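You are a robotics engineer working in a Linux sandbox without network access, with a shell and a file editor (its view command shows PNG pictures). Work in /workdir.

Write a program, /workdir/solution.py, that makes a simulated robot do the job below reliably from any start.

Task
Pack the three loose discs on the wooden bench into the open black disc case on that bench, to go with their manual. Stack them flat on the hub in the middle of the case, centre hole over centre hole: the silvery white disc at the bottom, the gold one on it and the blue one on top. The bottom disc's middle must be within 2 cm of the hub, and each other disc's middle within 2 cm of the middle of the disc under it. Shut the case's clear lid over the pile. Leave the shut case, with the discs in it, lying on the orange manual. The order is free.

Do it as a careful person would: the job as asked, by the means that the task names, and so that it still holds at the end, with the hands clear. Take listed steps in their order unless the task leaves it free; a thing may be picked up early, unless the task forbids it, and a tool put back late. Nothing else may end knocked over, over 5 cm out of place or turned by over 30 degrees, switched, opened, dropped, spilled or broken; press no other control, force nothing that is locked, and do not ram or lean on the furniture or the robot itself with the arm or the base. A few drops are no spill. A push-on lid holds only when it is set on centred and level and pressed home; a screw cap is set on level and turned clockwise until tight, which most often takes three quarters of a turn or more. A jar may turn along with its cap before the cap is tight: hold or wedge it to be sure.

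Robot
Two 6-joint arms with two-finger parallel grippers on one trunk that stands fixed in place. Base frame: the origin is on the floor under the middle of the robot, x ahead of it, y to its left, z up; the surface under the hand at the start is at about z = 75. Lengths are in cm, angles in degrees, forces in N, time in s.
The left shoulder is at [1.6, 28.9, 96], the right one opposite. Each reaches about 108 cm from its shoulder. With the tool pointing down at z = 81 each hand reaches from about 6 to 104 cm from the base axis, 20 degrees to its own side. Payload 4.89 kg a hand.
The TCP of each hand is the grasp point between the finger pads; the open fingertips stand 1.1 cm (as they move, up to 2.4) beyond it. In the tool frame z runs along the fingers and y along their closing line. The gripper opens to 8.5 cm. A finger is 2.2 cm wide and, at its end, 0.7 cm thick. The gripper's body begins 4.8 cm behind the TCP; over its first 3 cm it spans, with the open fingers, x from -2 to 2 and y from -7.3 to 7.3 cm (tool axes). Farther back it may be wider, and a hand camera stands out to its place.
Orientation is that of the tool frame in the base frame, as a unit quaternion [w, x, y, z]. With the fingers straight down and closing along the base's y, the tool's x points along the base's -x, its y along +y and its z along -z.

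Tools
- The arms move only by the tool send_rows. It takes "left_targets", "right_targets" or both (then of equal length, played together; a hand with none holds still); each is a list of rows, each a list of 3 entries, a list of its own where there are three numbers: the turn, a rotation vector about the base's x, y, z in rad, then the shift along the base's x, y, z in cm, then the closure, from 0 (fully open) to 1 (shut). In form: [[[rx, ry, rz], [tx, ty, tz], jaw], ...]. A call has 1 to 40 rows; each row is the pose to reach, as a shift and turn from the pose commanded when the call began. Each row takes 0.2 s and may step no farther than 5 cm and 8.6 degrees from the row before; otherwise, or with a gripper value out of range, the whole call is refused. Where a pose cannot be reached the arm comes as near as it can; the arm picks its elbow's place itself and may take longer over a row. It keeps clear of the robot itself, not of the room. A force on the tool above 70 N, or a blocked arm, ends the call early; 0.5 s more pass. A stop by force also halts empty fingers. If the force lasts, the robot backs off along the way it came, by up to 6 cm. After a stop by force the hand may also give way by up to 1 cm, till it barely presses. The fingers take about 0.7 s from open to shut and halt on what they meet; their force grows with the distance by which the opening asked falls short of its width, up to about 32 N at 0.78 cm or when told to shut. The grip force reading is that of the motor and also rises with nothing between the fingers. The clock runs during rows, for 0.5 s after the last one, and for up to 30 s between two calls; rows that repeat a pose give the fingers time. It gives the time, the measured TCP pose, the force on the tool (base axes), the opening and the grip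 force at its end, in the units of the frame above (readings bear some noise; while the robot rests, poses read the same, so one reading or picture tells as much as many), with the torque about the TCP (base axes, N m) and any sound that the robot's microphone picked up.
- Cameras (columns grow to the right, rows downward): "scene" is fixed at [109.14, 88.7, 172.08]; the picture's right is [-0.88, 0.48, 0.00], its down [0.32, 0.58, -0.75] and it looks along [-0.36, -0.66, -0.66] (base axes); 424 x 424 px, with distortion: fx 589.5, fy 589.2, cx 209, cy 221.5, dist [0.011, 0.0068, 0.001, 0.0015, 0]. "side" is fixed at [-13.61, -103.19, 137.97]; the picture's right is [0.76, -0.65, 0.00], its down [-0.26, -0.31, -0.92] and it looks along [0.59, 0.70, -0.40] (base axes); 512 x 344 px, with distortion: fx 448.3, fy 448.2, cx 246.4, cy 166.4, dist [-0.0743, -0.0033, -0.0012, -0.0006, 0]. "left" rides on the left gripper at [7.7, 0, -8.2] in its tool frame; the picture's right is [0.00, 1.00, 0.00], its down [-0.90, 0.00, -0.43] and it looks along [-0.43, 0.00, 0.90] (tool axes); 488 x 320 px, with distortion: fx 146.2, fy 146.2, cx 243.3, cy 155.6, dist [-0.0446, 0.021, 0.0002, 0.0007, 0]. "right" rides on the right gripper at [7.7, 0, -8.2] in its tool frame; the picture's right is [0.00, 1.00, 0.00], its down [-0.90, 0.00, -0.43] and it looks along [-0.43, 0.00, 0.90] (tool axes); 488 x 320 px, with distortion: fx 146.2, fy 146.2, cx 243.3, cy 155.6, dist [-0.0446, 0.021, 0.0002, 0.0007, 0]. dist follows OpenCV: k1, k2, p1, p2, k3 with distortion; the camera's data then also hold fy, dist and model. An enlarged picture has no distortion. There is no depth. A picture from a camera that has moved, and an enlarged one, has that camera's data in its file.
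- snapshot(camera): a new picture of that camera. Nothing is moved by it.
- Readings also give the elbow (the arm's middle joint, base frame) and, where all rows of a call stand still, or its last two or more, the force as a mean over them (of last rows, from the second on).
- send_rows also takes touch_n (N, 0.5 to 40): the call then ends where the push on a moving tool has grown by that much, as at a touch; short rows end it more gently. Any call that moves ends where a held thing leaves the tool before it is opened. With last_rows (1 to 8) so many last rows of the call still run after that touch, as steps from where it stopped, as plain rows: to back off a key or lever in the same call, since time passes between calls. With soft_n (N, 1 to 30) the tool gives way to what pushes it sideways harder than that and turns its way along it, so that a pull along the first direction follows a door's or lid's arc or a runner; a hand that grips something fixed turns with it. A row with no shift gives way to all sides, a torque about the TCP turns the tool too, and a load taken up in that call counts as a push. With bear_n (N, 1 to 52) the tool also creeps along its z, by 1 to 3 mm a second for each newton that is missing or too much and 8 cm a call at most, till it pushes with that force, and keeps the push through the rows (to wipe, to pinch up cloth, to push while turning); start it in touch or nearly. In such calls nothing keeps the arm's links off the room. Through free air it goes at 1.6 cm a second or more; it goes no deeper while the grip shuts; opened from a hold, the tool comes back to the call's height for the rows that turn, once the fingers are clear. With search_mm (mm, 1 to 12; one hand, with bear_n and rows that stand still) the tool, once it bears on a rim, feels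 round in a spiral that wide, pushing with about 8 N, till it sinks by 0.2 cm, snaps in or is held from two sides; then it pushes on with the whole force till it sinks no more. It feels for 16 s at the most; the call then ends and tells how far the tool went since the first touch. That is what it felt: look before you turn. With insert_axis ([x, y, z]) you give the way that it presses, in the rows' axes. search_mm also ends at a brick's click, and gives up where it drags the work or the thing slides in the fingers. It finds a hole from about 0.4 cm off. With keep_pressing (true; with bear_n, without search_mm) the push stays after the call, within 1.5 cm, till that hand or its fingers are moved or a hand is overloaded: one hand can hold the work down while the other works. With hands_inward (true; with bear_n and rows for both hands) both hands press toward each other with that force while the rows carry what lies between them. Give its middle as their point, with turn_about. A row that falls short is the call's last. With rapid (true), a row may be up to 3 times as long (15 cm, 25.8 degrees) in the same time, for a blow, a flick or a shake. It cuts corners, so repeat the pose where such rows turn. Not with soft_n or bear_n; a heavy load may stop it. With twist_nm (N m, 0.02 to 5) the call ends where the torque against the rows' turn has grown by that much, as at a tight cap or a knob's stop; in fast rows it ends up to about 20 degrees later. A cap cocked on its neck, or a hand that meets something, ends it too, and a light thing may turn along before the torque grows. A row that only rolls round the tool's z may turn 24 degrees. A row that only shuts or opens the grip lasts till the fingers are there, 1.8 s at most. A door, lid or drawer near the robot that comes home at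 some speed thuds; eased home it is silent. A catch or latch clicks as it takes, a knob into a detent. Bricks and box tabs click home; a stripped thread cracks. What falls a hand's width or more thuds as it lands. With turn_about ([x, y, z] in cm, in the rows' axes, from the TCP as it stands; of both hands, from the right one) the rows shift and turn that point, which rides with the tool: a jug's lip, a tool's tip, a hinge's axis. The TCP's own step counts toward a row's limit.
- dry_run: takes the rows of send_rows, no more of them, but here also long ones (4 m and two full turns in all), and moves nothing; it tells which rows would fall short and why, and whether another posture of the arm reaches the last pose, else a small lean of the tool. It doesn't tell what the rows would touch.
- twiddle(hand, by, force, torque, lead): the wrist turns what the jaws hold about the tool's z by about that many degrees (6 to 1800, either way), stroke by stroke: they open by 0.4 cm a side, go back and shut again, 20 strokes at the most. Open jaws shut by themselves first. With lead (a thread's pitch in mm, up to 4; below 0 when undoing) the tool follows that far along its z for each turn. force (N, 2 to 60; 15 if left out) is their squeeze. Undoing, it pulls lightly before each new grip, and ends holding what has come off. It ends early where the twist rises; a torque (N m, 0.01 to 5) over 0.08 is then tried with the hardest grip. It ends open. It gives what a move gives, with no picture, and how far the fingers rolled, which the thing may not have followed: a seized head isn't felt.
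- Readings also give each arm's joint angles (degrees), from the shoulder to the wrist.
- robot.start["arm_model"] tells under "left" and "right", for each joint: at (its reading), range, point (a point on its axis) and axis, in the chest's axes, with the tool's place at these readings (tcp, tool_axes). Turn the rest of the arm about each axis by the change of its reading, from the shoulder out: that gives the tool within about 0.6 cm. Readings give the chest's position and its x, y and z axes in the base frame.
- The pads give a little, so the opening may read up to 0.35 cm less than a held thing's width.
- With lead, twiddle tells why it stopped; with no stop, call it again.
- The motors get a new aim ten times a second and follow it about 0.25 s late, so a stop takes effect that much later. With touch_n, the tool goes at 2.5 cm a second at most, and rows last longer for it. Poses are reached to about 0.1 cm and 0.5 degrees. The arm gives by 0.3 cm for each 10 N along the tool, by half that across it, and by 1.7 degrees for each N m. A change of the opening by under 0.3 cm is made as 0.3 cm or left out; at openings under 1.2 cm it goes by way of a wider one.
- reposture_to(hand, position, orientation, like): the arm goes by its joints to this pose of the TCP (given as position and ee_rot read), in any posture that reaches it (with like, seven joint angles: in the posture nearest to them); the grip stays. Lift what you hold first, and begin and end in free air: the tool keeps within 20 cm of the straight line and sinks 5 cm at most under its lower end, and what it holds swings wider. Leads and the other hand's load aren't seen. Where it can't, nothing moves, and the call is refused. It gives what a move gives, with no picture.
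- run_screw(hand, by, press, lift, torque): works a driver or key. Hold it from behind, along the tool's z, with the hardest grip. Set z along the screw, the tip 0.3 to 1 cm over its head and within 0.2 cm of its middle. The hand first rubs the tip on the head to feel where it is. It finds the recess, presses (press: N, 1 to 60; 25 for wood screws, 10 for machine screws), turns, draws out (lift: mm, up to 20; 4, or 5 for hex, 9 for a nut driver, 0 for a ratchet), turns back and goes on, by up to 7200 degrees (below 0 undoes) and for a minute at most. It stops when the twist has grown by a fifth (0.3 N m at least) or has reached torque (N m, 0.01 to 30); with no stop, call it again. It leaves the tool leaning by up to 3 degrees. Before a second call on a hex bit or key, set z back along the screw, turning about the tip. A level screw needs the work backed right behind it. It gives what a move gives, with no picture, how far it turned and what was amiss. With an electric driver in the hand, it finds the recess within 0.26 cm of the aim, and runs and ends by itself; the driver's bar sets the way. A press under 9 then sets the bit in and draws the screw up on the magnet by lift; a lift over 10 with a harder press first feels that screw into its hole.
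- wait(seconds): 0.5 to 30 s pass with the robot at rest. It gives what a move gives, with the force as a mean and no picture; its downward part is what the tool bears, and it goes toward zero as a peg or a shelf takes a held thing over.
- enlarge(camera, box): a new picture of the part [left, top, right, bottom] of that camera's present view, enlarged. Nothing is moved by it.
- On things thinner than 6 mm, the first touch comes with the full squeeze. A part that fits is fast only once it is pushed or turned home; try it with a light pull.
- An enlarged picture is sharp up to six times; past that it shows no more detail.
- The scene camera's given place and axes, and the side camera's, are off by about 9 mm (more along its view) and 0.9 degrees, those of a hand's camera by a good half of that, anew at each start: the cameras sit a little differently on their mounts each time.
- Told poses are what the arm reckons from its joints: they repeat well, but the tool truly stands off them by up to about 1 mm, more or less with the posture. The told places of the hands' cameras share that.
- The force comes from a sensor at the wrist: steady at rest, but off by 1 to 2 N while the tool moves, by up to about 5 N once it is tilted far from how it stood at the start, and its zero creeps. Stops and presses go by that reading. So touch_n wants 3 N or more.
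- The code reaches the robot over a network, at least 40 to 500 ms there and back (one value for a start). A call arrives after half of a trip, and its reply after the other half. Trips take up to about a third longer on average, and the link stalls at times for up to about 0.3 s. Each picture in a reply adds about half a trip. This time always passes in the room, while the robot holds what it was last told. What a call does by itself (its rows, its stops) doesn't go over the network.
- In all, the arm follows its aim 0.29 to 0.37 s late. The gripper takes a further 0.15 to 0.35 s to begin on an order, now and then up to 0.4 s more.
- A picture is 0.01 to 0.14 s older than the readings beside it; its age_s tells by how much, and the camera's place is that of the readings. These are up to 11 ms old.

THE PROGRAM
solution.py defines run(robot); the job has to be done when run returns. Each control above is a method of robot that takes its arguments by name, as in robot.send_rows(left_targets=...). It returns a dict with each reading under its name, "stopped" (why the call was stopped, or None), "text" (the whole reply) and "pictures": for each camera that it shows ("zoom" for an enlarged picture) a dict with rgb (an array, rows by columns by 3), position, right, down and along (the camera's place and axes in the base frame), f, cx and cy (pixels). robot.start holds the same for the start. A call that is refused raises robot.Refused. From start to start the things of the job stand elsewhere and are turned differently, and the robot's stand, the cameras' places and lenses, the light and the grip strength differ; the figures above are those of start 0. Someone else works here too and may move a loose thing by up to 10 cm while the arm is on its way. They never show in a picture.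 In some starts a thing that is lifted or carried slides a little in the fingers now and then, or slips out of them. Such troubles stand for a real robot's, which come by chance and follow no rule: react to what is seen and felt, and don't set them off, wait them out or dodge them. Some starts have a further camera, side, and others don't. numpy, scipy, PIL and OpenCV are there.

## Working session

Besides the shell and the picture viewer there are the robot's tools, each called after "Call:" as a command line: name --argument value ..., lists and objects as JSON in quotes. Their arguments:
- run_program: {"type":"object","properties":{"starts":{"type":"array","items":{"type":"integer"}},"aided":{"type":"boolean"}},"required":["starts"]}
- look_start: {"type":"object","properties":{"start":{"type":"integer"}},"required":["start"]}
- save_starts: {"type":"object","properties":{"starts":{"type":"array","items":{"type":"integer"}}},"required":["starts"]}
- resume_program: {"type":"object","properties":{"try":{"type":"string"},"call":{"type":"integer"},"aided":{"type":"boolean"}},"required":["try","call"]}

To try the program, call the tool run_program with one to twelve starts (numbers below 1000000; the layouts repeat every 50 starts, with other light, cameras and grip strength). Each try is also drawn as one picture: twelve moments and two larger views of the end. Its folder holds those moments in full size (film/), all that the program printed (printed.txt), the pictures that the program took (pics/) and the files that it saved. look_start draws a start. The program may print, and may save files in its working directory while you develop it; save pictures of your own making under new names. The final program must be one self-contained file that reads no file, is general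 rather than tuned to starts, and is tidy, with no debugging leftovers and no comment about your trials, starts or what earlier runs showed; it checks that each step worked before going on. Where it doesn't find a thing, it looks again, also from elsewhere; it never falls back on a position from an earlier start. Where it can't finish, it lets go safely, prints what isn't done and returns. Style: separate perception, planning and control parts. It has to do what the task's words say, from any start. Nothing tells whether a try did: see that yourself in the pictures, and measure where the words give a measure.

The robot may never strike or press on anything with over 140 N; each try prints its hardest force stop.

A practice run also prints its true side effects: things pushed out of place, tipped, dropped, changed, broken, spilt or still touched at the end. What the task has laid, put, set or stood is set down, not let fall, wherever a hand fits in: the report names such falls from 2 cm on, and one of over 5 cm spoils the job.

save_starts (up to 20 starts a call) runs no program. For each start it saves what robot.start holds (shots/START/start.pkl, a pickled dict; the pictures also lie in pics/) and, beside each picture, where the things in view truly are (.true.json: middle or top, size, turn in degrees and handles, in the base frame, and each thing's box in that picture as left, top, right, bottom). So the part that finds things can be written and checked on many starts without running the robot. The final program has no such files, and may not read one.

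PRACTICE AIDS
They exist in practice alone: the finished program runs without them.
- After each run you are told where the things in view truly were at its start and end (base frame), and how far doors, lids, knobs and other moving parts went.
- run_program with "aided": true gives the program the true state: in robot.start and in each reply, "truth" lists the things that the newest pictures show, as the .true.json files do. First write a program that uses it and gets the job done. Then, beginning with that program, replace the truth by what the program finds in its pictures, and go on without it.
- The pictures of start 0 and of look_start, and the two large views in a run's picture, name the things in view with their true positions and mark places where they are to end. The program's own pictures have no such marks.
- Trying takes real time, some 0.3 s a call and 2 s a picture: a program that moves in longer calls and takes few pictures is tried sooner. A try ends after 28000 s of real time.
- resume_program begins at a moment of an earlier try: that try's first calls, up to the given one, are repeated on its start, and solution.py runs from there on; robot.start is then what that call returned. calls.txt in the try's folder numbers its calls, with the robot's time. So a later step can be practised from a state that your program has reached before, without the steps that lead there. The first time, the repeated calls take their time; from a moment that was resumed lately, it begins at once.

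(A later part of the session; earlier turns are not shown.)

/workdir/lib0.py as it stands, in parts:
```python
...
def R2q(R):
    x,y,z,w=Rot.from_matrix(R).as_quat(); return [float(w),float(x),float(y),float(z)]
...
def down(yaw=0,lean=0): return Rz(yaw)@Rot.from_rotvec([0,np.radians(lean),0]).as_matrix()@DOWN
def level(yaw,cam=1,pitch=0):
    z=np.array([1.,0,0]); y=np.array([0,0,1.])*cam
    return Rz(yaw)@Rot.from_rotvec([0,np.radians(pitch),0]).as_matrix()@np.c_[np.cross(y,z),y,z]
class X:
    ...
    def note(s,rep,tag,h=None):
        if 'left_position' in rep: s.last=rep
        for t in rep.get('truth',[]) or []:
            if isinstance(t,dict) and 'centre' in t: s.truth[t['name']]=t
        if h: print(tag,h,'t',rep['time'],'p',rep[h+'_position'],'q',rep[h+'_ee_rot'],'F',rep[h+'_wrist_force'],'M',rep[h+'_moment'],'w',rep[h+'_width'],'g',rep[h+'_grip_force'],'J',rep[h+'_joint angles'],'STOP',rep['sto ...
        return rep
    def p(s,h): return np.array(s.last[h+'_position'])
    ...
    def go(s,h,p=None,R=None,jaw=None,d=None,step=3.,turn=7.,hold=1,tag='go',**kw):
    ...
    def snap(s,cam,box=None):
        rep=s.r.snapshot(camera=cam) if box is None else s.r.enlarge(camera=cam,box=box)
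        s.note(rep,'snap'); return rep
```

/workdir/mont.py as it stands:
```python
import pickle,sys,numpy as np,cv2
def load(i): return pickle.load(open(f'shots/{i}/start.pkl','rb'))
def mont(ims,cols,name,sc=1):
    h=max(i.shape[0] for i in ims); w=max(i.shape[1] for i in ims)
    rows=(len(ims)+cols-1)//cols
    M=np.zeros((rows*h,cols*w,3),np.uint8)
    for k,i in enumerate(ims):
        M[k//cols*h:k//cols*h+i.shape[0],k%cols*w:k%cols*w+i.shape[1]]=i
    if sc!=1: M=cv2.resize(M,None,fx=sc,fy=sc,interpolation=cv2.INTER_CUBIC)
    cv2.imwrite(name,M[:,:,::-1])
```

View /workdir/v/a.png

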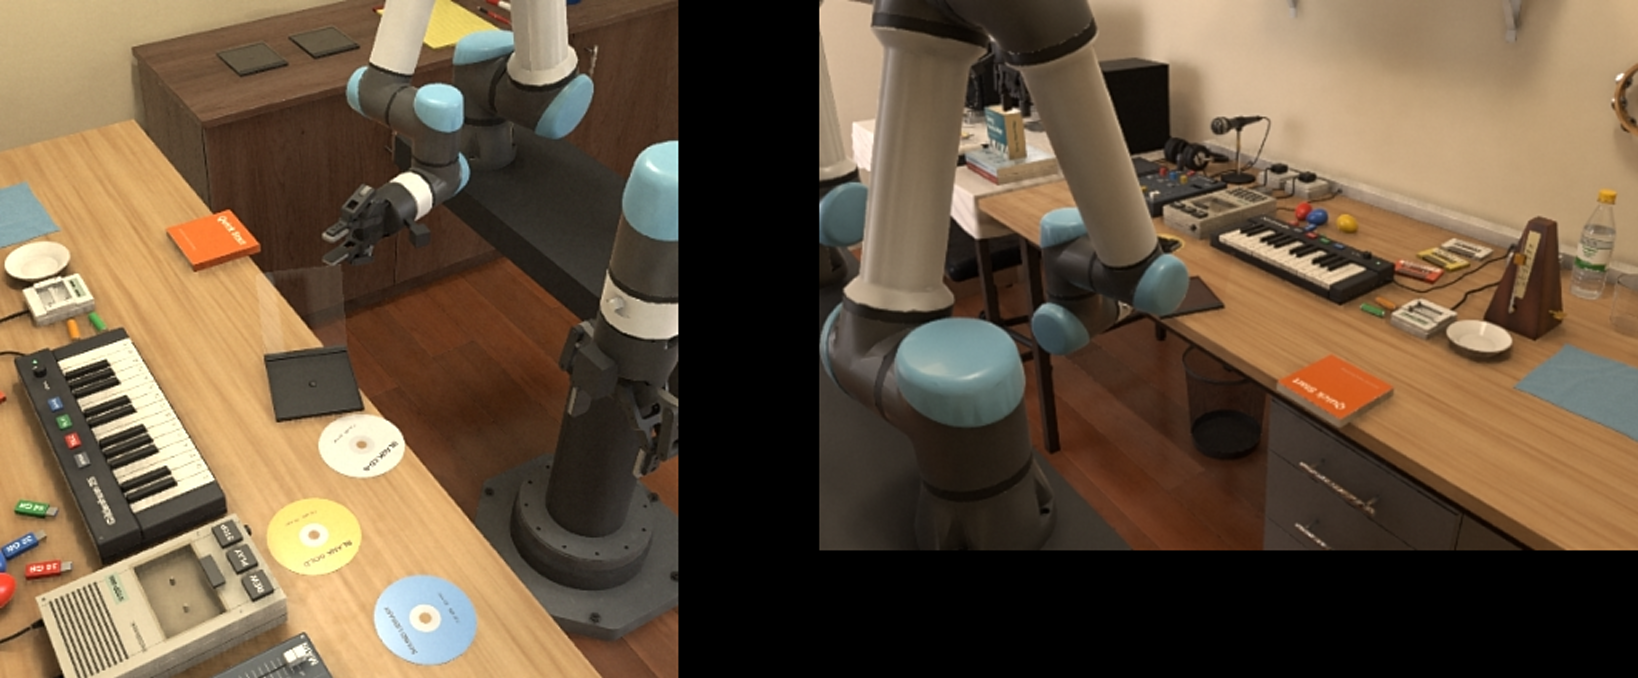

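```bash
cd /workdir; cat > per0.py <<'E'
import numpy as np, cv2, json
def loadpic(path):
    d=json.load(open(path[:-4]+'.json')); d={k:(np.array(v) if isinstance(v,list) else v) for k,v in d.items()}; d['rgb']=cv2.imread(path)[:,:,::-1].copy(); return d
def project(c,P):
    D=np.asarray(P,float)-c['position']; z=D@c['along']; x=D@c['right']/z; y=D@c['down']/z
    if 'dist' in c:
        k1,k2,p1,p2,k3=c['dist']; r=x*x+y*y; g=1+k1*r+k2*r*r+k3*r**3
        x,y=x*g+2*p1*x*y+p2*(r+2*x*x), y*g+p1*(r+2*y*y)+2*p2*x*y
    u=c['f']*x+c['cx']; v=c.get('fy',c['f'])*y+c['cy']
    return np.where(z>0,u,-1),np.where(z>0,v,-1)
def rect(c,x0,x1,y0,y1,z,res):
    X,Y=np.meshgrid(np.arange(x0,x1,res),np.arange(y0,y1,res),indexing='ij')
    u,v=project(c,np.dstack([X,Y,np.full_like(X,z)]))
    return cv2.remap(c['rgb'],u.astype('f4'),v.astype('f4'),cv2.INTER_CUBIC)
E
python3 -c "
from per0 import *
from mont import *
c=loadpic('runs/003_start0/pics/008_zoom.png')
ims=[]
for n in ['005','008']:
  c=loadpic('runs/003_start0/pics/%s_zoom.png'%n)
  a=np.radians(14); u=np.array([np.cos(a),np.sin(a),0]); v=np.array([-np.sin(a),np.cos(a),0])
  A,B=np.meshgrid(np.arange(-9,9,.02),np.arange(-9,9,.02),indexing='ij')
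  P=np.array([65,-20.9,75.8])+A[...,None]*u+B[...,None]*v
  U,V=project(c,P); im=cv2.remap(c['rgb'],U.astype('f4'),V.astype('f4'),cv2.INTER_CUBIC)
  im=(255*(im/255.)**0.5).astype('u1')
  for k in range(0,900,50): im[k,:12]=(255,0,0); im[:12,k]=(255,0,0)
  ims.append(im)
mont(ims,2,'v/a.png')
ims=[]
for i in (0,1,5):
  s=load(i)
  for cam in ('left','right'):
    im=rect(s['pictures'][cam],40,90,-65,65,75,0.15)
    for k in range(0,330,33): im[int(k*1.0101),:12]=(255,0,0)
    ims.append(im)
mont(ims,2,'v/b.png')
"
```

```text
(no output)
```

View /workdir/v/a.png

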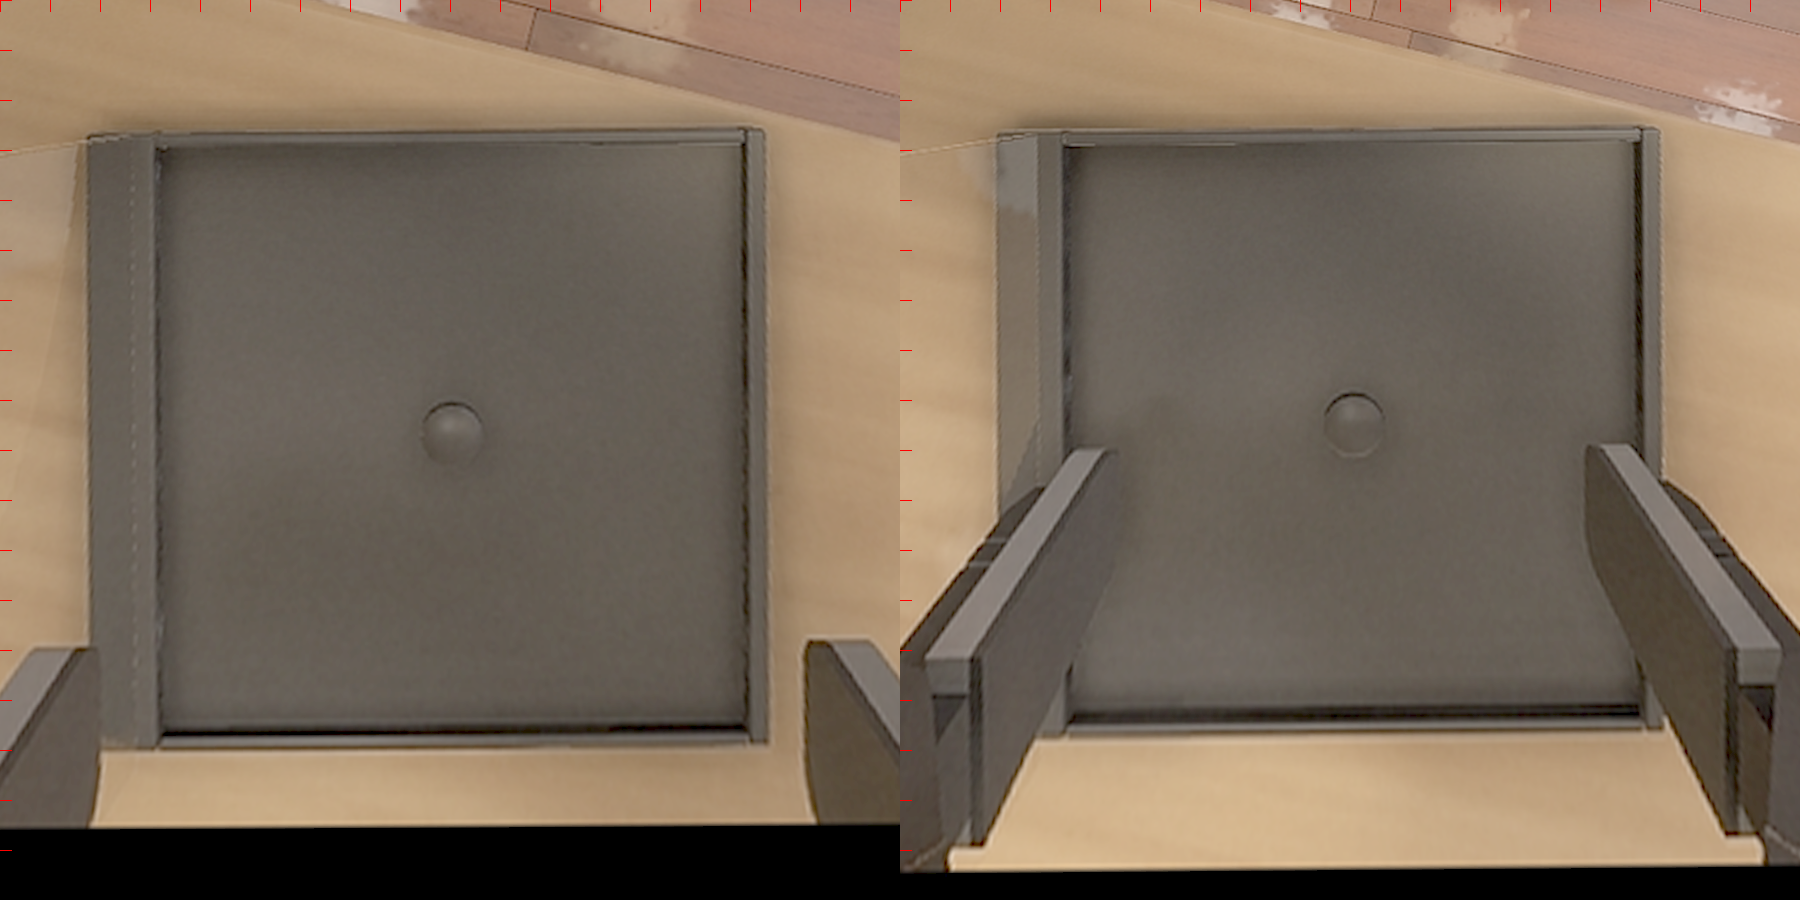

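View /workdir/v/b.png

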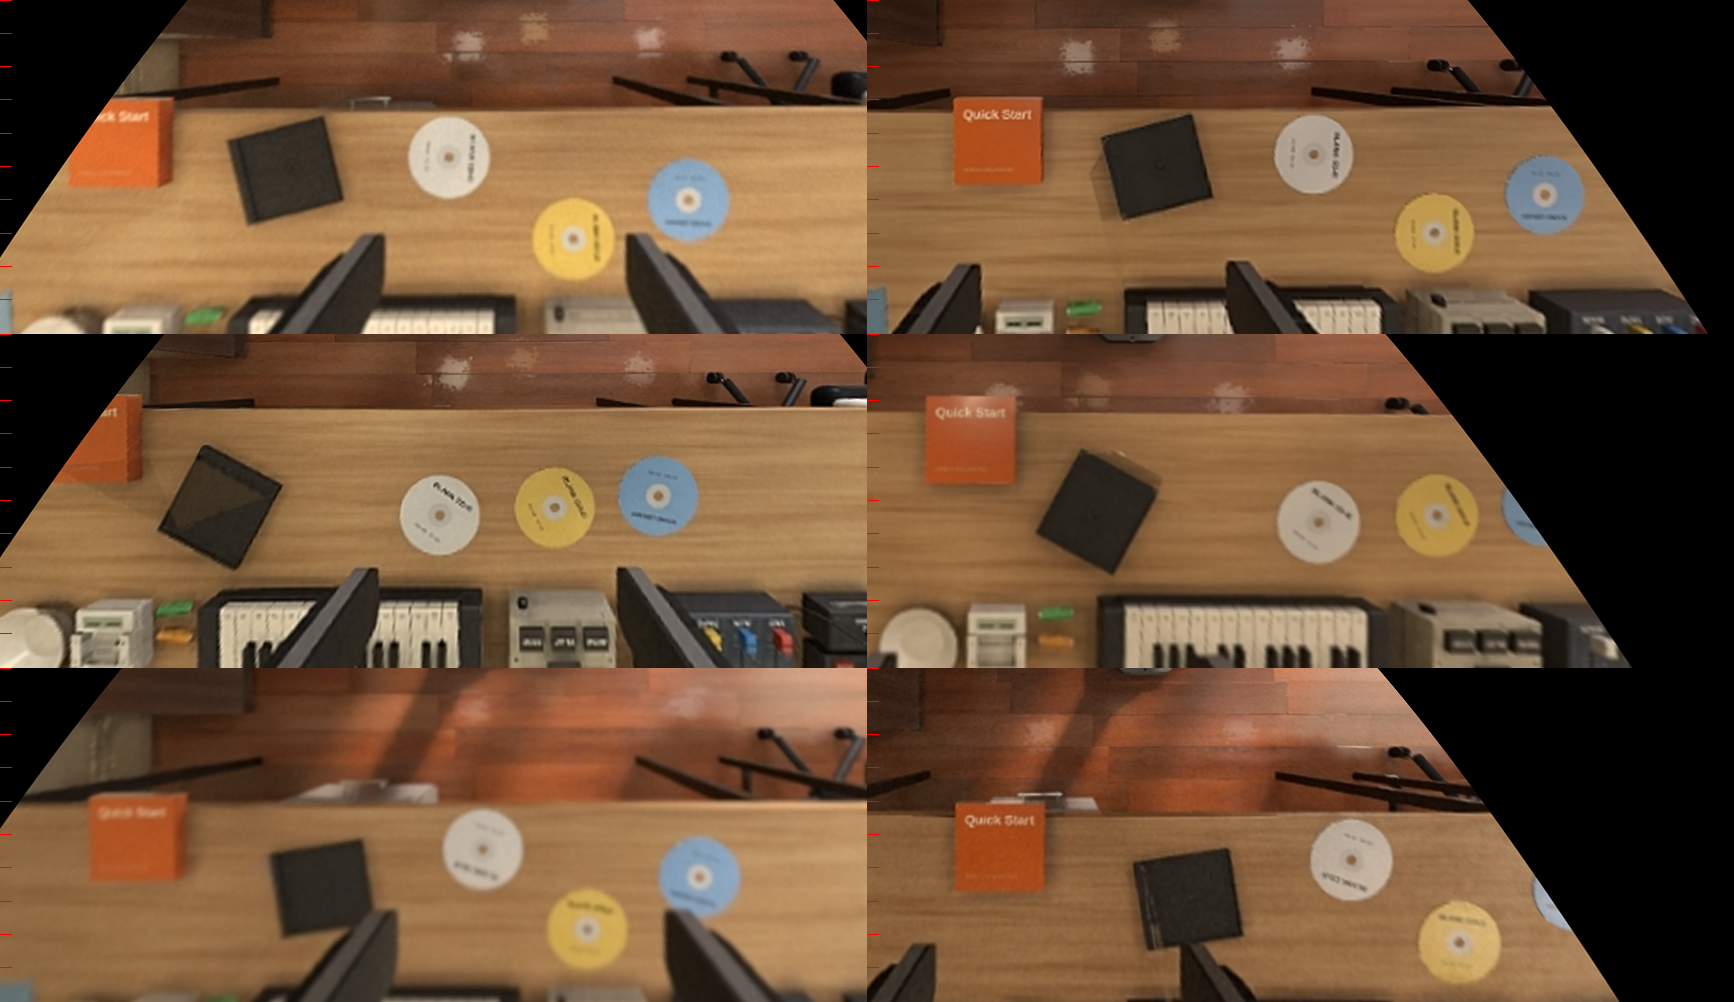

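```bash
cd /workdir; cat > exp.py <<'E'
def run(robot):
    x=X(robot); E=56.4
    def T(n):
        t=x.truth[n]; print('   TRUTH',n,t['centre'],t.get('yaw'),t.get('tilt'),t.get('now')); return t
    def hub():
        t=T('silver disc case'); a=np.radians(t['yaw']); T('silver disc case lid')
        return np.array(t['centre'][:2])+0.5*np.array([np.cos(a),np.sin(a)]),t['yaw']
    h,yaw=hub(); g=(yaw)%360-180
    x.go('right',[*h,98],down(g)); x.snap('right')
    x.go('right',[*h,77.3],down(g))
    x.go('right',d=[0,0,-2],step=0.4,touch_n=4,hold=0)
    x.go('right',d=[0,0,0],hold=4,bear_n=6)
    rep=x.go('right',d=[E+6.6-h[0],-14-h[1],0],R=down(0),step=0.6,turn=4,bear_n=6); print(rep['text'].split('\n')[-1])
    hub()
    x.go('right',d=[0,0,22]); x.snap('right'); h,yaw=hub()
    x.go('right',[50,-25,108])
    d=T('blank silver disc')['centre']
    x.go('left',[d[0],d[1],90],down(0)); x.snap('left')
    x.go('left',[d[0]+1,d[1],77.],down(0))
    x.go('left',d=[0,0,-2],step=0.4,touch_n=4,hold=0)
    x.go('left',d=[0,0,0],hold=4,bear_n=6)
    x.go('left',d=[E+2.2-d[0],2-d[1],0],step=0.6,bear_n=6)
    x.go('left',d=[0,0,15]); x.snap('left',[140,0,350,210]); d=T('blank silver disc')['centre']
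    x.go('left',[60,15,98])
    rep=robot.reposture_to(hand='right',position=[42,-15,102],orientation=R2q(level(45,1)),like=[0,10,0,140,60,-45,-90]); x.note(rep,'repost','right')
    x.go('right',jaw=0.75)
    ax=np.array([1,1,0])/2**.5
    tip=np.array([d[0]-6+2,d[1],75.15]); tcp=tip-2.4*ax
    x.go('right',tcp-4*ax,level(45,1)); x.go('right',tcp-4*ax,level(45,1))
    x.go('right',tcp,level(45,1),step=1)
    x.snap('left',[140,0,350,210]);x.snap('right');x.snap('right',[170,120,320,260]);
    x.go('right',jaw=1.,hold=3); T('blank silver disc')
    x.go('right',d=[0,0,1.5],step=0.5); T('blank silver disc')
    x.snap('left',[140,0,350,210]);x.snap('right',[170,120,320,260]);
E
cat lib0.py exp.py > solution.py
```

```text
(no output)
```

Call:
run_program --starts '[0]' --aided true

```text
start 0: the program ran to its end; ended at 48 s after 30 calls; force stops 0; side effects: blank is still touched; picture: runs/005_start0/film.png
truly, at the start (base frame, cm): blank silver disc middle [63.4, 2.6, 75.1], turned -3.0 degrees; silver disc case top [65.0, -20.9, 75.4], turned 109.0 degrees; blank gold disc middle [75.5, 21.0, 75.1], turned 2.0 degrees; library disc middle [69.8, 38.0, 75.1], turned -93.0 degrees; silver disc case lid middle [66.8, -28.4, 82.6], turned to 100.0 degrees (shut 0.0, open 120.0); silver disc case middle [65.1, -21.4, 75.4], turned 104.0 degrees; manual middle [60.7, -45.0, 75.8], turned -90.0 degrees; tape volume knob middle [83.5, 18.3, 77.9], turned to 135.0 degrees (shut 0.0, open 270.0); tape stop key middle [86.3, 19.3, 80.2], slid to -0.0 (shut 0.0, open 0.4); tape play key middle [86.3, 23.5, 80.2], slid to -0.0 (shut 0.0, open 0.4); tape rewind key middle [86.3, 27.7, 80.2], slid to -0.0 (shut 0.0, open 0.4); low d piano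 key middle [88.2, 6.1, 78.0], turned to -0.0 degrees (shut 0.0, open 4.0); low c piano key middle [88.8, 8.4, 78.0], turned to -0.0 degrees (shut 0.0, open 4.0); low e piano key middle [88.8, 3.7, 78.0], turned to -0.0 degrees (shut 0.0, open 4.0); low f piano key middle [88.8, 1.8, 78.0], turned to -0.0 degrees (shut 0.0, open 4.0); low g piano key middle [88.2, -0.5, 78.0], turned to -0.0 degrees (shut 0.0, open 4.0)
truly, at the end (base frame, cm): blank silver disc middle [59.3, 2.1, 76.8], turned -2.0 degrees; silver disc case top [63.2, -14.1, 75.4], turned -177.0 degrees; blank gold disc middle [75.5, 21.0, 75.1], turned 2.0 degrees; library disc middle [69.8, 38.0, 75.1], turned -93.0 degrees; silver disc case lid middle [70.9, -14.4, 82.6], turned to 100.1 degrees (shut 0.0, open 120.0); silver disc case middle [63.7, -14.2, 75.4], turned 178.0 degrees; manual middle [60.7, -45.0, 75.8], turned -90.0 degrees; tape volume knob middle [83.5, 18.3, 77.9], turned to 135.0 degrees (shut 0.0, open 270.0); tape stop key middle [86.3, 19.3, 80.2], slid to -0.0 (shut 0.0, open 0.4); tape play key middle [86.3, 23.5, 80.2], slid to -0.0 (shut 0.0, open 0.4); tape rewind key middle [86.3, 27.7, 80.2], slid to -0.0 (shut 0.0, open 0.4); low g piano key middle [88.2, -0.5, 78.0], turned to -0.0 degrees (shut 0.0, open 4.0); low a piano key middle [88.2, -2.7, 78.0], turned to -0.0 degrees (shut 0.0, open 4.0); low d piano key middle [88.2, 6.1, 78.0], turned to -0.0 degrees (shut 0.0, open 4.0); low f piano key middle [88.8, 1.8, 78.0], turned to -0.0 degrees (shut 0.0, open 4.0); low e piano key middle [88.8, 3.7, 78.0], turned to -0.0 degrees (shut 0.0, open 4.0)
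truly, parts that move: silver disc case lid turns from 0 (shut) to 120 (open) degrees: 100 at the start, 100 to 100.1 on the way, 100.1 at the end; tape volume knob turns from 0 (shut) to 270 (open) degrees: 135 at the start, 135 to 135 on the way, 135 at the end; tape stop key slides from 0 (shut) to 4 (open) mm: -0 at the start, -0 to -0 on the way, -0 at the end; tape play key slides from 0 (shut) to 4 (open) mm: -0 at the start, -0 to -0 on the way, -0 at the end; tape rewind key slides from 0 (shut) to 4 (open) mm: -0 at the start, -0 to -0 on the way, -0 at the end; low d piano key turns from 0 (shut) to 4 (open) degrees: -0 at the start, -0 to -0 on the way, -0 at the end; low c piano key turns from 0 (shut) to 4 (open) degrees: -0 at the start, -0 to -0 on the way, -0 at the end; low e piano key turns from 0 (shut) to 4 (open) degrees: -0 at the start, -0 to -0 on the way, -0 at the end
.0, 0.0, 1.0, 0.0] F [-0.7, -0.2, 0.5] M [0.03, -0.06, 0.02] w 8.53 g 0.0 J [23.0, 44.5, 0.0, 87.0, 131.5, 90.0, 23.0] STOP stopped in row 4 (left hand): the force on the tool changed by as much as was asked; the commanded pose now lies on the row's line, as far along as the tool got []
go 2.1s left t 25.9 p [64.39, 2.64, 76.14] q [0.0, 0.0, 1.0, 0.0] F [-1.8, 0.3, 6.5] M [0.08, -0.02, 0.03] w 8.55 g 0.5 J [23.0, 44.5, 0.0, 87.0, 131.6, 90.0, 23.0] STOP None []
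go 4.1s left t 28.6 p [59.68, 2.04, 76.15] q [0.001, 0.0, 1.0, 0.0] F [2.1, 0.3, 6.7] M [0.11, 0.02, 0.0] w 8.55 g 0.2 J [25.1, 40.9, 0.0, 94.2, 135.3, 90.0, 25.2] STOP None []
go 1.9s left t 30.5 p [59.56, 2.03, 90.89] q [0.0, 0.0, 1.0, 0.0] F [0.6, -0.4, -0.6] M [0.05, 0.08, -0.01] w 8.53 g 0.1 J [25.1, 29.1, 0.0, 88.3, 117.4, 90.0, 25.2] STOP None []
   TRUTH blank silver disc [59.3, 2.1, 75.1] -2.0 0 None
go 1.7s left t 32.5 p [60.01, 14.99, 98.04] q [0.0, 0.0, 1.0, -0.001] F [-0.1, -0.6, -0.2] M [0.09, -0.02, 0.0] w 8.53 g 0.1 J [13.7, 17.0, 0.0, 94.6, 111.6, 89.9, 13.7] STOP None []
repost right t 35.9 p [41.97, -15.0, 102.04] q [0.27, 0.27, 0.653, 0.654] F [3.3, -8.0, 1.3] M [-0.15, 0.23, 1.22] w 8.53 g 0.0 J [-11.4, -19.9, 0.0, 147.5, 37.5, -33.5, -90.0] STOP None []
go 1.6s right t 37.8 p [41.99, -15.0, 102.04] q [0.27, 0.27, 0.654, 0.653] F [3.0, -7.7, 0.8] M [-0.09, 0.19, 1.15] w 2.09 g 0.1 J [-11.4, -19.9, 0.0, 147.5, 37.4, -33.5, -90.1] STOP None []
go 2.8s right t 40.9 p [50.73, -2.41, 75.07] q [0.27, 0.27, 0.654, 0.653] F [3.4, -8.0, 0.9] M [-0.1, 0.18, 1.23] w 2.09 g 0.0 J [16.9, 48.2, 0.0, 129.9, 88.0, -61.9, -90.1] STOP None []
go 1.1s right t 42.0 p [50.84, -2.5, 75.21] q [0.27, 0.27, 0.654, 0.653] F [3.7, -8.3, 1.3] M [-0.13, 0.23, 1.28] w 2.09 g 0.1 J [16.8, 48.0, 0.0, 129.9, 87.7, -61.7, -90.2] STOP None []
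go 1.1s right t 43.9 p [53.54, 0.44, 75.13] q [0.272, 0.272, 0.651, 0.654] F [3.2, -8.3, 0.6] M [-0.08, 0.15, 1.21] w 2.09 g 0.1 J [20.2, 49.0, 0.0, 123.5, 82.8, -65.5, -89.8] STOP None []
go 1.8s right t 46.4 p [53.55, 0.43, 75.13] q [0.272, 0.272, 0.651, 0.654] F [3.2, -8.1, 0.6] M [-0.08, 0.16, 1.19] w 0.12 g 25.2 J [20.1, 49.0, 0.0, 123.5, 82.7, -65.5, -89.8] STOP None []
   TRUTH blank silver disc [59.3, 2.1, 75.2] -2.0 0 None
go 1.6s right t 47.9 p [53.55, 0.43, 76.66] q [0.272, 0.272, 0.651, 0.654] F [3.2, -8.4, 0.3] M [-0.06, 0.15, 1.22] w 0.12 g 25.9 J [20.1, 46.5, 0.0, 124.1, 80.9, -65.5, -89.8] STOP None []
   TRUTH blank silver disc [59.3, 2.1, 76.8] -2.0 0 None
```

```bash
cd /workdir; cut -c1-230 runs/005_start0/printed.txt | head -24; cat > last.py <<'E'
import sys,glob
from mont import *
d=sys.argv[1]; a=int(sys.argv[2]); b=int(sys.argv[3]) if len(sys.argv)>3 and sys.argv[3]!='-' else None
f=sorted(glob.glob(d+'/pics/*.png'))[a:b]; print([n.split('/')[-1] for n in f])
ims=[]
for n in f:
    im=cv2.imread(n)[:,:,::-1].copy(); cv2.putText(im,n.split('/')[-1][:-4],(3,14),0,0.5,(255,255,0),1); ims.append(im)
mont(ims,int(sys.argv[4]) if len(sys.argv)>4 else 3,'v/a.png',float(sys.argv[5]) if len(sys.argv)>5 else 1)
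E
python3 last.py runs/005_start0 4
```

```text
   TRUTH silver disc case [65.1, -21.4, 75.4] 104.0 0 None
   TRUTH silver disc case lid [66.8, -28.4, 82.6] None None 100.0
go 2.4s right t 3.1 p [64.98, -20.89, 98.01] q [0.001, 0.616, 0.788, 0.001] F [0.0, 0.8, -0.1] M [-0.11, 0.01, 0.01] w 8.53 g 0.1 J [7.4, 19.9, 0.0, 90.6, 110.6, 90.0, 83.4] STOP None []
go 1.8s right t 5.6 p [64.95, -20.93, 77.28] q [-0.001, 0.616, 0.788, -0.001] F [0.0, 0.8, 0.1] M [-0.12, 0.0, 0.01] w 8.53 g 0.1 J [7.3, 35.8, 0.0, 101.9, 137.5, 90.0, 83.3] STOP None []
go 1.3s right t 7.0 p [64.98, -20.93, 76.48] q [-0.001, 0.616, 0.788, -0.001] F [0.8, 0.1, 0.2] M [-0.01, 0.1, 0.02] w 8.53 g 0.5 J [7.3, 36.6, 0.0, 102.0, 138.4, 90.0, 83.3] STOP stopped in row 4 (right hand): the force on the to
go 1.9s right t 8.7 p [64.98, -20.92, 76.48] q [-0.001, 0.616, 0.788, -0.001] F [-0.5, 0.1, 5.4] M [-0.06, 0.14, 0.01] w 8.53 g 0.5 J [7.3, 36.6, 0.0, 102.0, 138.4, 90.0, 83.3] STOP None []
go 4.9s right t 13.6 p [63.1, -14.06, 76.46] q [0.002, 0.003, 1.0, -0.001] F [0.8, -0.5, 6.6] M [-0.03, 0.12, -0.12] w 8.55 g 0.5 J [14.0, 37.5, 0.0, 100.5, 138.0, 90.2, 14.2] STOP None []
chest axes: [[1.0, 0.0, 0.0001], [0.0, 1.0, 0.0], [-0.0001, 0.0, 1.0]]
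   TRUTH silver disc case [63.7, -14.2, 75.4] 178.0 0 None
   TRUTH silver disc case lid [70.9, -14.4, 82.5] None None 100.1
go 3.1s right t 16.1 p [62.98, -14.01, 98.19] q [0.001, 0.0, 1.0, -0.001] F [0.2, 0.0, -0.1] M [0.0, 0.02, -0.01] w 8.53 g 0.0 J [14.0, 20.9, 0.0, 89.0, 110.0, 90.1, 14.0] STOP None []
   TRUTH silver disc case [63.7, -14.2, 75.4] 178.0 0 None
   TRUTH silver disc case lid [70.9, -14.4, 82.6] None None 100.1
go 1.9s right t 18.5 p [50.01, -25.0, 108.01] q [0.001, 0.0, 1.0, 0.0] F [0.3, 0.4, 0.0] M [-0.07, 0.04, 0.01] w 8.53 g 0.0 J [4.7, -4.8, 0.0, 103.8, 99.2, 90.0, 4.6] STOP None []
   TRUTH blank silver disc [63.4, 2.6, 75.1] -3.0 0 None
go 1.9s left t 20.8 p [63.42, 2.58, 90.0] q [0.0, 0.0, 1.0, 0.0] F [0.3, -0.2, 0.0] M [0.04, 0.04, 0.01] w 8.53 g 0.1 J [23.4, 33.1, 0.0, 83.3, 116.4, 90.0, 23.4] STOP None []
go 1.7s left t 22.8 p [64.36, 2.66, 77.0] q [0.0, 0.0, 1.0, 0.0] F [0.0, -0.2, -0.3] M [0.03, 0.0, 0.0] w 8.53 g 0.0 J [23.0, 43.7, 0.0, 87.0, 130.6, 90.0, 23.0] STOP None []
go 1.6s left t 24.2 p [64.38, 2.64, 76.16] q [0.0, 0.0, 1.0, 0.0] F [-0.7, -0.2, 0.5] M [0.03, -0.06, 0.02] w 8.53 g 0.0 J [23.0, 44.5, 0.0, 87.0, 131.5, 90.0, 23.0] STOP stopped in row 4 (left hand): the force on the tool changed
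go 2.1s left t 25.9 p [64.39, 2.64, 76.14] q [0.0, 0.0, 1.0, 0.0] F [-1.8, 0.3, 6.5] M [0.08, -0.02, 0.03] w 8.55 g 0.5 J [23.0, 44.5, 0.0, 87.0, 131.6, 90.0, 23.0] STOP None []
go 4.1s left t 28.6 p [59.68, 2.04, 76.15] q [0.001, 0.0, 1.0, 0.0] F [2.1, 0.3, 6.7] M [0.11, 0.02, 0.0] w 8.55 g 0.2 J [25.1, 40.9, 0.0, 94.2, 135.3, 90.0, 25.2] STOP None []
go 1.9s left t 30.5 p [59.56, 2.03, 90.89] q [0.0, 0.0, 1.0, 0.0] F [0.6, -0.4, -0.6] M [0.05, 0.08, -0.01] w 8.53 g 0.1 J [25.1, 29.1, 0.0, 88.3, 117.4, 90.0, 25.2] STOP None []
   TRUTH blank silver disc [59.3, 2.1, 75.1] -2.0 0 None
go 1.7s left t 32.5 p [60.01, 14.99, 98.04] q [0.0, 0.0, 1.0, -0.001] F [-0.1, -0.6, -0.2] M [0.09, -0.02, 0.0] w 8.53 g 0.1 J [13.7, 17.0, 0.0, 94.6, 111.6, 89.9, 13.7] STOP None []
repost right t 35.9 p [41.97, -15.0, 102.04] q [0.27, 0.27, 0.653, 0.654] F [3.3, -8.0, 1.3] M [-0.15, 0.23, 1.22] w 8.53 g 0.0 J [-11.4, -19.9, 0.0, 147.5, 37.5, -33.5, -90.0] STOP None []
['002_right.png', '010_right.png', '014_left.png', '021_zoom.png', '031_zoom.png', '032_right.png', '033_zoom.png', '036_zoom.png', '037_zoom.png']
```

View /workdir/v/a.png

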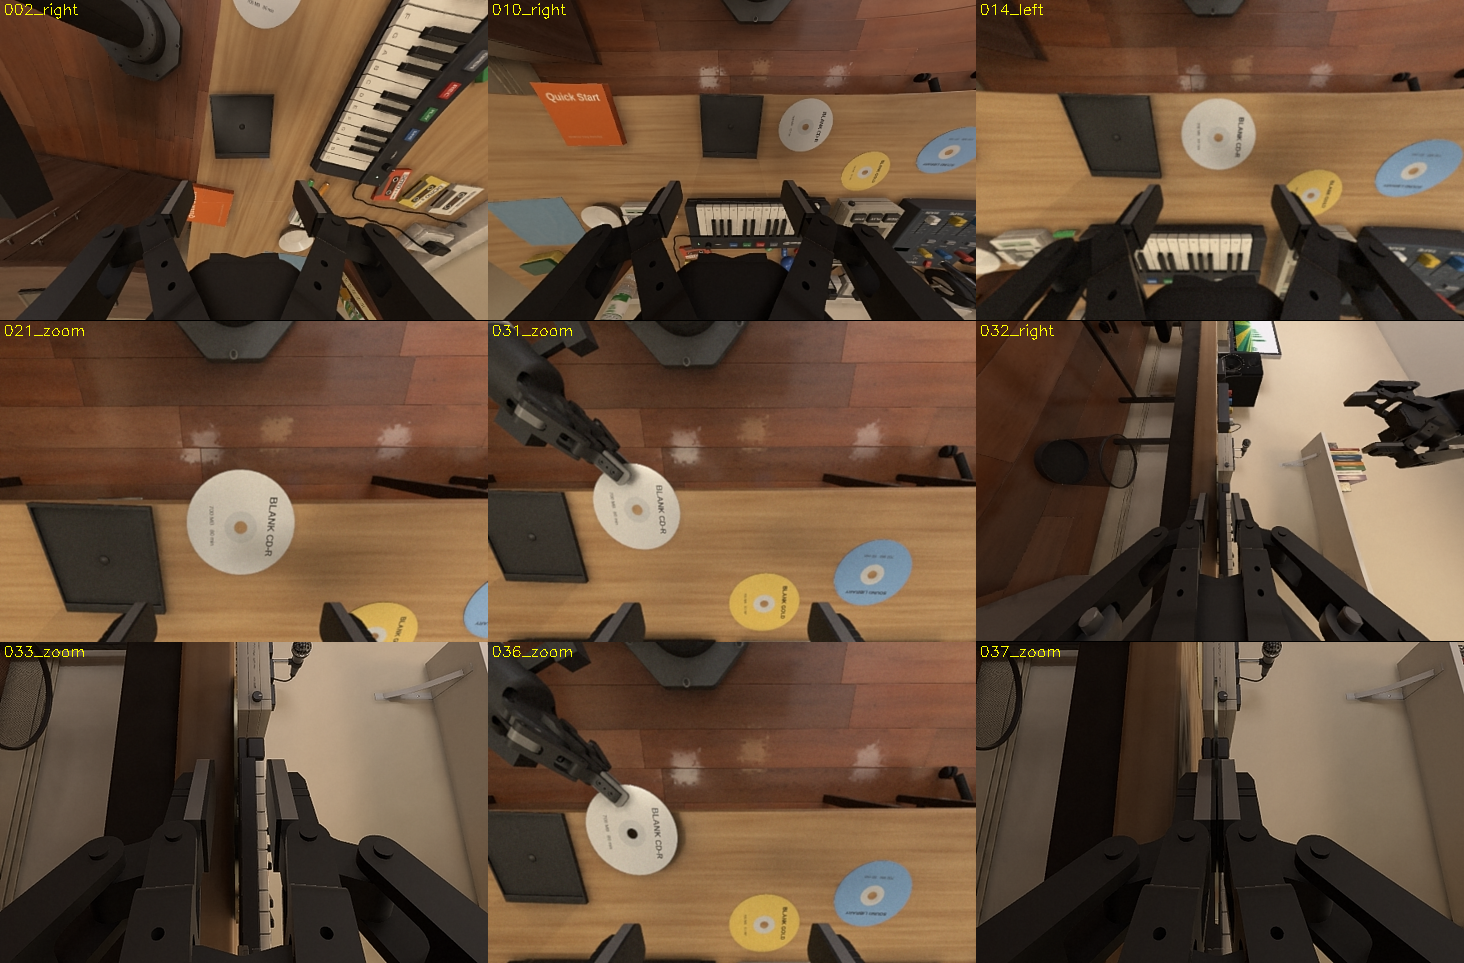

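```bash
cd /workdir; cat > exp.py <<'E'
def run(robot):
    x=X(robot); E=56.4; x.jaw={'left':0.,'right':1.}
    x.note(robot.wait(seconds=0.5),'w')
    def T(n):
        t=x.truth[n]; print('   TRUTH',n,t['centre'],t.get('yaw'),t.get('tilt'),t.get('now')); return t
    def hub():
        t=T('silver disc case'); a=np.radians(t['yaw']); T('silver disc case lid')
        return np.array(t['centre'][:2])+0.5*np.array([np.cos(a),np.sin(a)]),t['yaw']
    ax=np.array([1,1,0])/2**.5
    def lay(name):
        x.go('left',[63,-12,98]); x.snap('left')
        h,yaw=hub(); d=T(name)['centre']
        x.go('right',d=[h[0]-3.7-d[0],h[1]-d[1],0],step=2)
        x.go('right',d=[0,0,75.95-x.p('right')[2]],step=0.3); T(name)
        x.go('right',jaw=0.8,hold=2); T(name)
        x.go('right',d=-4*ax,step=1); T(name); x.snap('left',[170,30,320,180])
        x.go('right',d=[-3,-14,0])
        d=T(name)['centre']
        x.go('left',[d[0],d[1],77.6])
        x.go('left',d=[0,0,-2],step=0.4,touch_n=3,hold=0); T(name)
        x.go('left',d=[0,0,0],hold=3,bear_n=4); T(name)
        for k in range(3):
            h,yaw=hub(); d=T(name)['centre']
            x.go('left',d=[(h[0]-d[0])*(0.6 if k==0 else 1),h[1]-d[1],0],step=0.3,bear_n=4,hold=2)
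            x.snap('left',[130,60,360,230])
        x.go('left',d=[0,0,12]); hub(); T(name); x.snap('left',[160,50,330,200])
    lay('blank silver disc')
    for name in ('blank gold disc','library disc'):
        x.go('left',d=[0,0,8])
        d=T(name)['centre']
        x.go('left',[d[0],d[1],95],down(0)); x.snap('left')
        x.go('left',[d[0]+1,d[1],77.],down(0))
        x.go('left',d=[0,0,-2],step=0.4,touch_n=4,hold=0)
        x.go('left',d=[0,0,0],hold=3,bear_n=8)
        x.go('left',d=[E+5-d[0],2-d[1],0],step=1.2,bear_n=8,hold=2); d=T(name)['centre']
        x.go('left',d=[E+2.5-d[0],2-d[1],0],step=0.5,bear_n=8,hold=2); d=T(name)['centre']
        x.go('left',d=[0,0,20]); d=T(name)['centre']
        tip=np.array([d[0]-6+2,d[1],75.15]); tcp=tip-2.4*ax
        x.go('right',tcp-4*ax,level(45,1),jaw=0.75)
        x.go('right',tcp,level(45,1),step=1)
        x.go('right',jaw=1.,hold=3); T(name)
        x.go('right',d=[0,0,1.5],step=0.5); T(name)
        lay(name)
E
cat lib0.py exp.py > solution.py
```

```text
(no output)
```

Call:
resume_program --try "005_start0" --call 30 --aided true

```text
start 0: the program ran to its end; ended at 191 s after 84 calls; force stops 0; side effects: none; picture: runs/006_start0/film.png
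truly, at the start (base frame, cm): blank silver disc middle [63.4, 2.6, 75.1], turned -3.0 degrees; silver disc case top [65.0, -20.9, 75.4], turned 109.0 degrees; blank gold disc middle [75.5, 21.0, 75.1], turned 2.0 degrees; library disc middle [69.8, 38.0, 75.1], turned -93.0 degrees; silver disc case lid middle [66.8, -28.4, 82.6], turned to 100.0 degrees (shut 0.0, open 120.0); silver disc case middle [65.1, -21.4, 75.4], turned 104.0 degrees; manual middle [60.7, -45.0, 75.8], turned -90.0 degrees; tape volume knob middle [83.5, 18.3, 77.9], turned to 135.0 degrees (shut 0.0, open 270.0); tape stop key middle [86.3, 19.3, 80.2], slid to -0.0 (shut 0.0, open 0.4); tape play key middle [86.3, 23.5, 80.2], slid to -0.0 (shut 0.0, open 0.4); tape rewind key middle [86.3, 27.7, 80.2], slid to -0.0 (shut 0.0, open 0.4); low d piano key middle [88.2, 6.1, 78.0], turned to -0.0 degrees (shut 0.0, open 4.0); low c piano key middle [88.8, 8.4, 78.0], turned to -0.0 degrees (shut 0.0, open 4.0); low e piano key middle [88.8, 3.7, 78.0], turned to -0.0 degrees (shut 0.0, open 4.0); low f piano key middle [88.8, 1.8, 78.0], turned to -0.0 degrees (shut 0.0, open 4.0); low g piano key middle [88.2, -0.5, 78.0], turned to -0.0 degrees (shut 0.0, open 4.0)
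truly, at the end (base frame, cm): blank silver disc middle [63.5, -15.2, 75.5], turned 3.0 degrees; silver disc case top [63.5, -15.2, 75.4], turned -172.0 degrees; blank gold disc middle [63.5, -15.2, 75.6], turned 14.0 degrees; library disc middle [63.4, -15.3, 75.7], turned -78.0 degrees; silver disc case lid middle [71.3, -14.8, 82.5], turned to 100.6 degrees (shut 0.0, open 120.0); silver disc case middle [64.0, -15.2, 75.4], turned -177.0 degrees; manual middle [60.7, -45.0, 75.8], turned -90.0 degrees; high g piano key middle [88.2, -15.7, 78.0], turned to -0.0 degrees (shut 0.0, open 4.0); high a piano key middle [88.2, -17.9, 78.0], turned to -0.0 degrees (shut 0.0, open 4.0); high f piano key middle [88.8, -13.4, 78.0], turned to -0.0 degrees (shut 0.0, open 4.0); high d piano key middle [88.2, -9.2, 78.0], turned to -0.0 degrees (shut 0.0, open 4.0); high e piano key middle [88.8, -11.5, 78.0], turned to -0.0 degrees (shut 0.0, open 4.0); high b piano key middle [88.8, -20.2, 78.0], turned to -0.0 degrees (shut 0.0, open 4.0); high c piano key middle [88.8, -6.9, 78.0], turned to -0.0 degrees (shut 0.0, open 4.0); top c piano key middle [89.2, -22.3, 78.0], turned to -0.0 degrees (shut 0.0, open 4.0); low b piano key middle [88.8, -5.0, 78.0], turned to -0.0 degrees (shut 0.0, open 4.0)
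truly, parts that move: silver disc case lid turns from 0 (shut) to 120 (open) degrees: 100 at the start, 100 to 100.6 on the way, 100.6 at the end; tape volume knob turns from 0 (shut) to 270 (open) degrees: 135 at the start, 135 to 135 on the way, 135 at the end; tape stop key slides from 0 (shut) to 4 (open) mm: -0 at the start, -0 to -0 on the way, -0 at the end; tape play key slides from 0 (shut) to 4 (open) mm: -0 at the start, -0 to -0 on the way, -0 at the end; tape rewind key slides from 0 (shut) to 4 (open) mm: -0 at the start, -0 to -0 on the way, -0 at the end; low d piano key turns from 0 (shut) to 4 (open) degrees: -0 at the start, -0 to -0 on the way, -0 at the end; low c piano key turns from 0 (shut) to 4 (open) degrees: -0 at the start, -0 to -0 on the way, -0 at the end; low e piano key turns from 0 (shut) to 4 (open) degrees: -0 at the start, -0 to -0 on the way, -0 at the end
ht t 176.7 p [48.33, -33.71, 75.87] q [0.272, 0.272, 0.651, 0.654] F [3.6, -7.9, 0.6] M [-0.07, 0.17, 1.23] w 1.68 g 0.1 J [-49.4, 48.6, 0.0, 143.7, 99.7, 4.2, -92.6] STOP None []
   TRUTH library disc [59.8, -14.3, 75.9] -78.0 0 None
go 2.5s left t 179.0 p [59.83, -14.27, 77.61] q [0.0, 0.0, 1.0, 0.001] F [-0.3, -0.5, 0.5] M [0.07, -0.04, 0.01] w 8.53 g 0.0 J [36.4, 51.7, 0.0, 69.8, 121.4, 90.1, 36.4] STOP None []
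go 2.3s left t 180.4 p [59.86, -14.29, 76.96] q [0.0, 0.0, 1.0, 0.001] F [0.4, 0.2, 0.6] M [-0.01, 0.06, 0.02] w 8.53 g 0.7 J [36.4, 52.2, 0.0, 70.0, 122.1, 90.1, 36.4] STOP stopped in row 4 (left hand): the force on the tool changed by as much as was asked; the commanded pose now lies on the row's line, as far along as the tool got []
   TRUTH library disc [59.8, -14.3, 75.9] -78.0 0 None
go 3.1s left t 181.9 p [59.87, -14.3, 76.95] q [0.0, 0.0, 1.0, 0.001] F [-0.4, 0.5, 4.3] M [-0.01, 0.03, 0.01] w 8.53 g 0.2 J [36.4, 52.2, 0.0, 70.0, 122.2, 90.1, 36.4] STOP None []
   TRUTH library disc [59.8, -14.3, 75.9] -78.0 0 None
   TRUTH silver disc case [64.0, -15.2, 75.4] -177.0 0 None
   TRUTH silver disc case lid [71.3, -14.8, 82.5] None None 100.5
   TRUTH library disc [59.8, -14.3, 75.9] -78.0 0 None
go 6.8s left t 184.8 p [62.04, -15.25, 76.92] q [0.0, 0.0, 1.0, 0.0] F [-0.6, -0.6, 2.8] M [0.04, -0.01, 0.0] w 8.53 g 0.2 J [36.0, 55.1, 0.0, 64.3, 119.3, 90.0, 35.9] STOP None []
   TRUTH silver disc case [64.0, -15.2, 75.4] -177.0 0 None
   TRUTH silver disc case lid [71.3, -14.8, 82.5] None None 100.6
   TRUTH library disc [61.9, -15.2, 75.8] -78.0 0 None
go 5.3s left t 187.2 p [63.67, -15.24, 76.86] q [0.0, 0.0, 1.0, 0.001] F [-0.5, 0.3, 3.3] M [-0.08, 0.04, 0.01] w 8.53 g 0.2 J [35.3, 56.6, 0.0, 61.2, 117.7, 90.0, 35.3] STOP None []
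   TRUTH silver disc case [64.0, -15.2, 75.4] -177.0 0 None
   TRUTH silver disc case lid [71.3, -14.8, 82.5] None None 100.6
   TRUTH library disc [63.3, -15.2, 75.8] -78.0 1 None
go 3.6s left t 188.7 p [63.86, -15.25, 76.79] q [0.0, 0.0, 1.0, 0.0] F [0.6, 0.2, 2.3] M [-0.07, 0.0, 0.02] w 8.53 g 0.1 J [35.2, 56.9, 0.0, 60.9, 117.7, 90.0, 35.2] STOP None []
go 3.1s left t 190.5 p [63.83, -15.25, 88.66] q [0.0, 0.0, 1.0, 0.001] F [-0.3, -0.2, -0.5] M [0.03, -0.04, 0.0] w 8.53 g 0.0 J [35.3, 50.0, 0.0, 55.6, 105.5, 90.1, 35.3] STOP None []
   TRUTH silver disc case [64.0, -15.2, 75.4] -177.0 0 None
   TRUTH silver disc case lid [71.3, -14.8, 82.5] None None 100.6
   TRUTH library disc [63.4, -15.3, 75.7] -78.0 0 None
```

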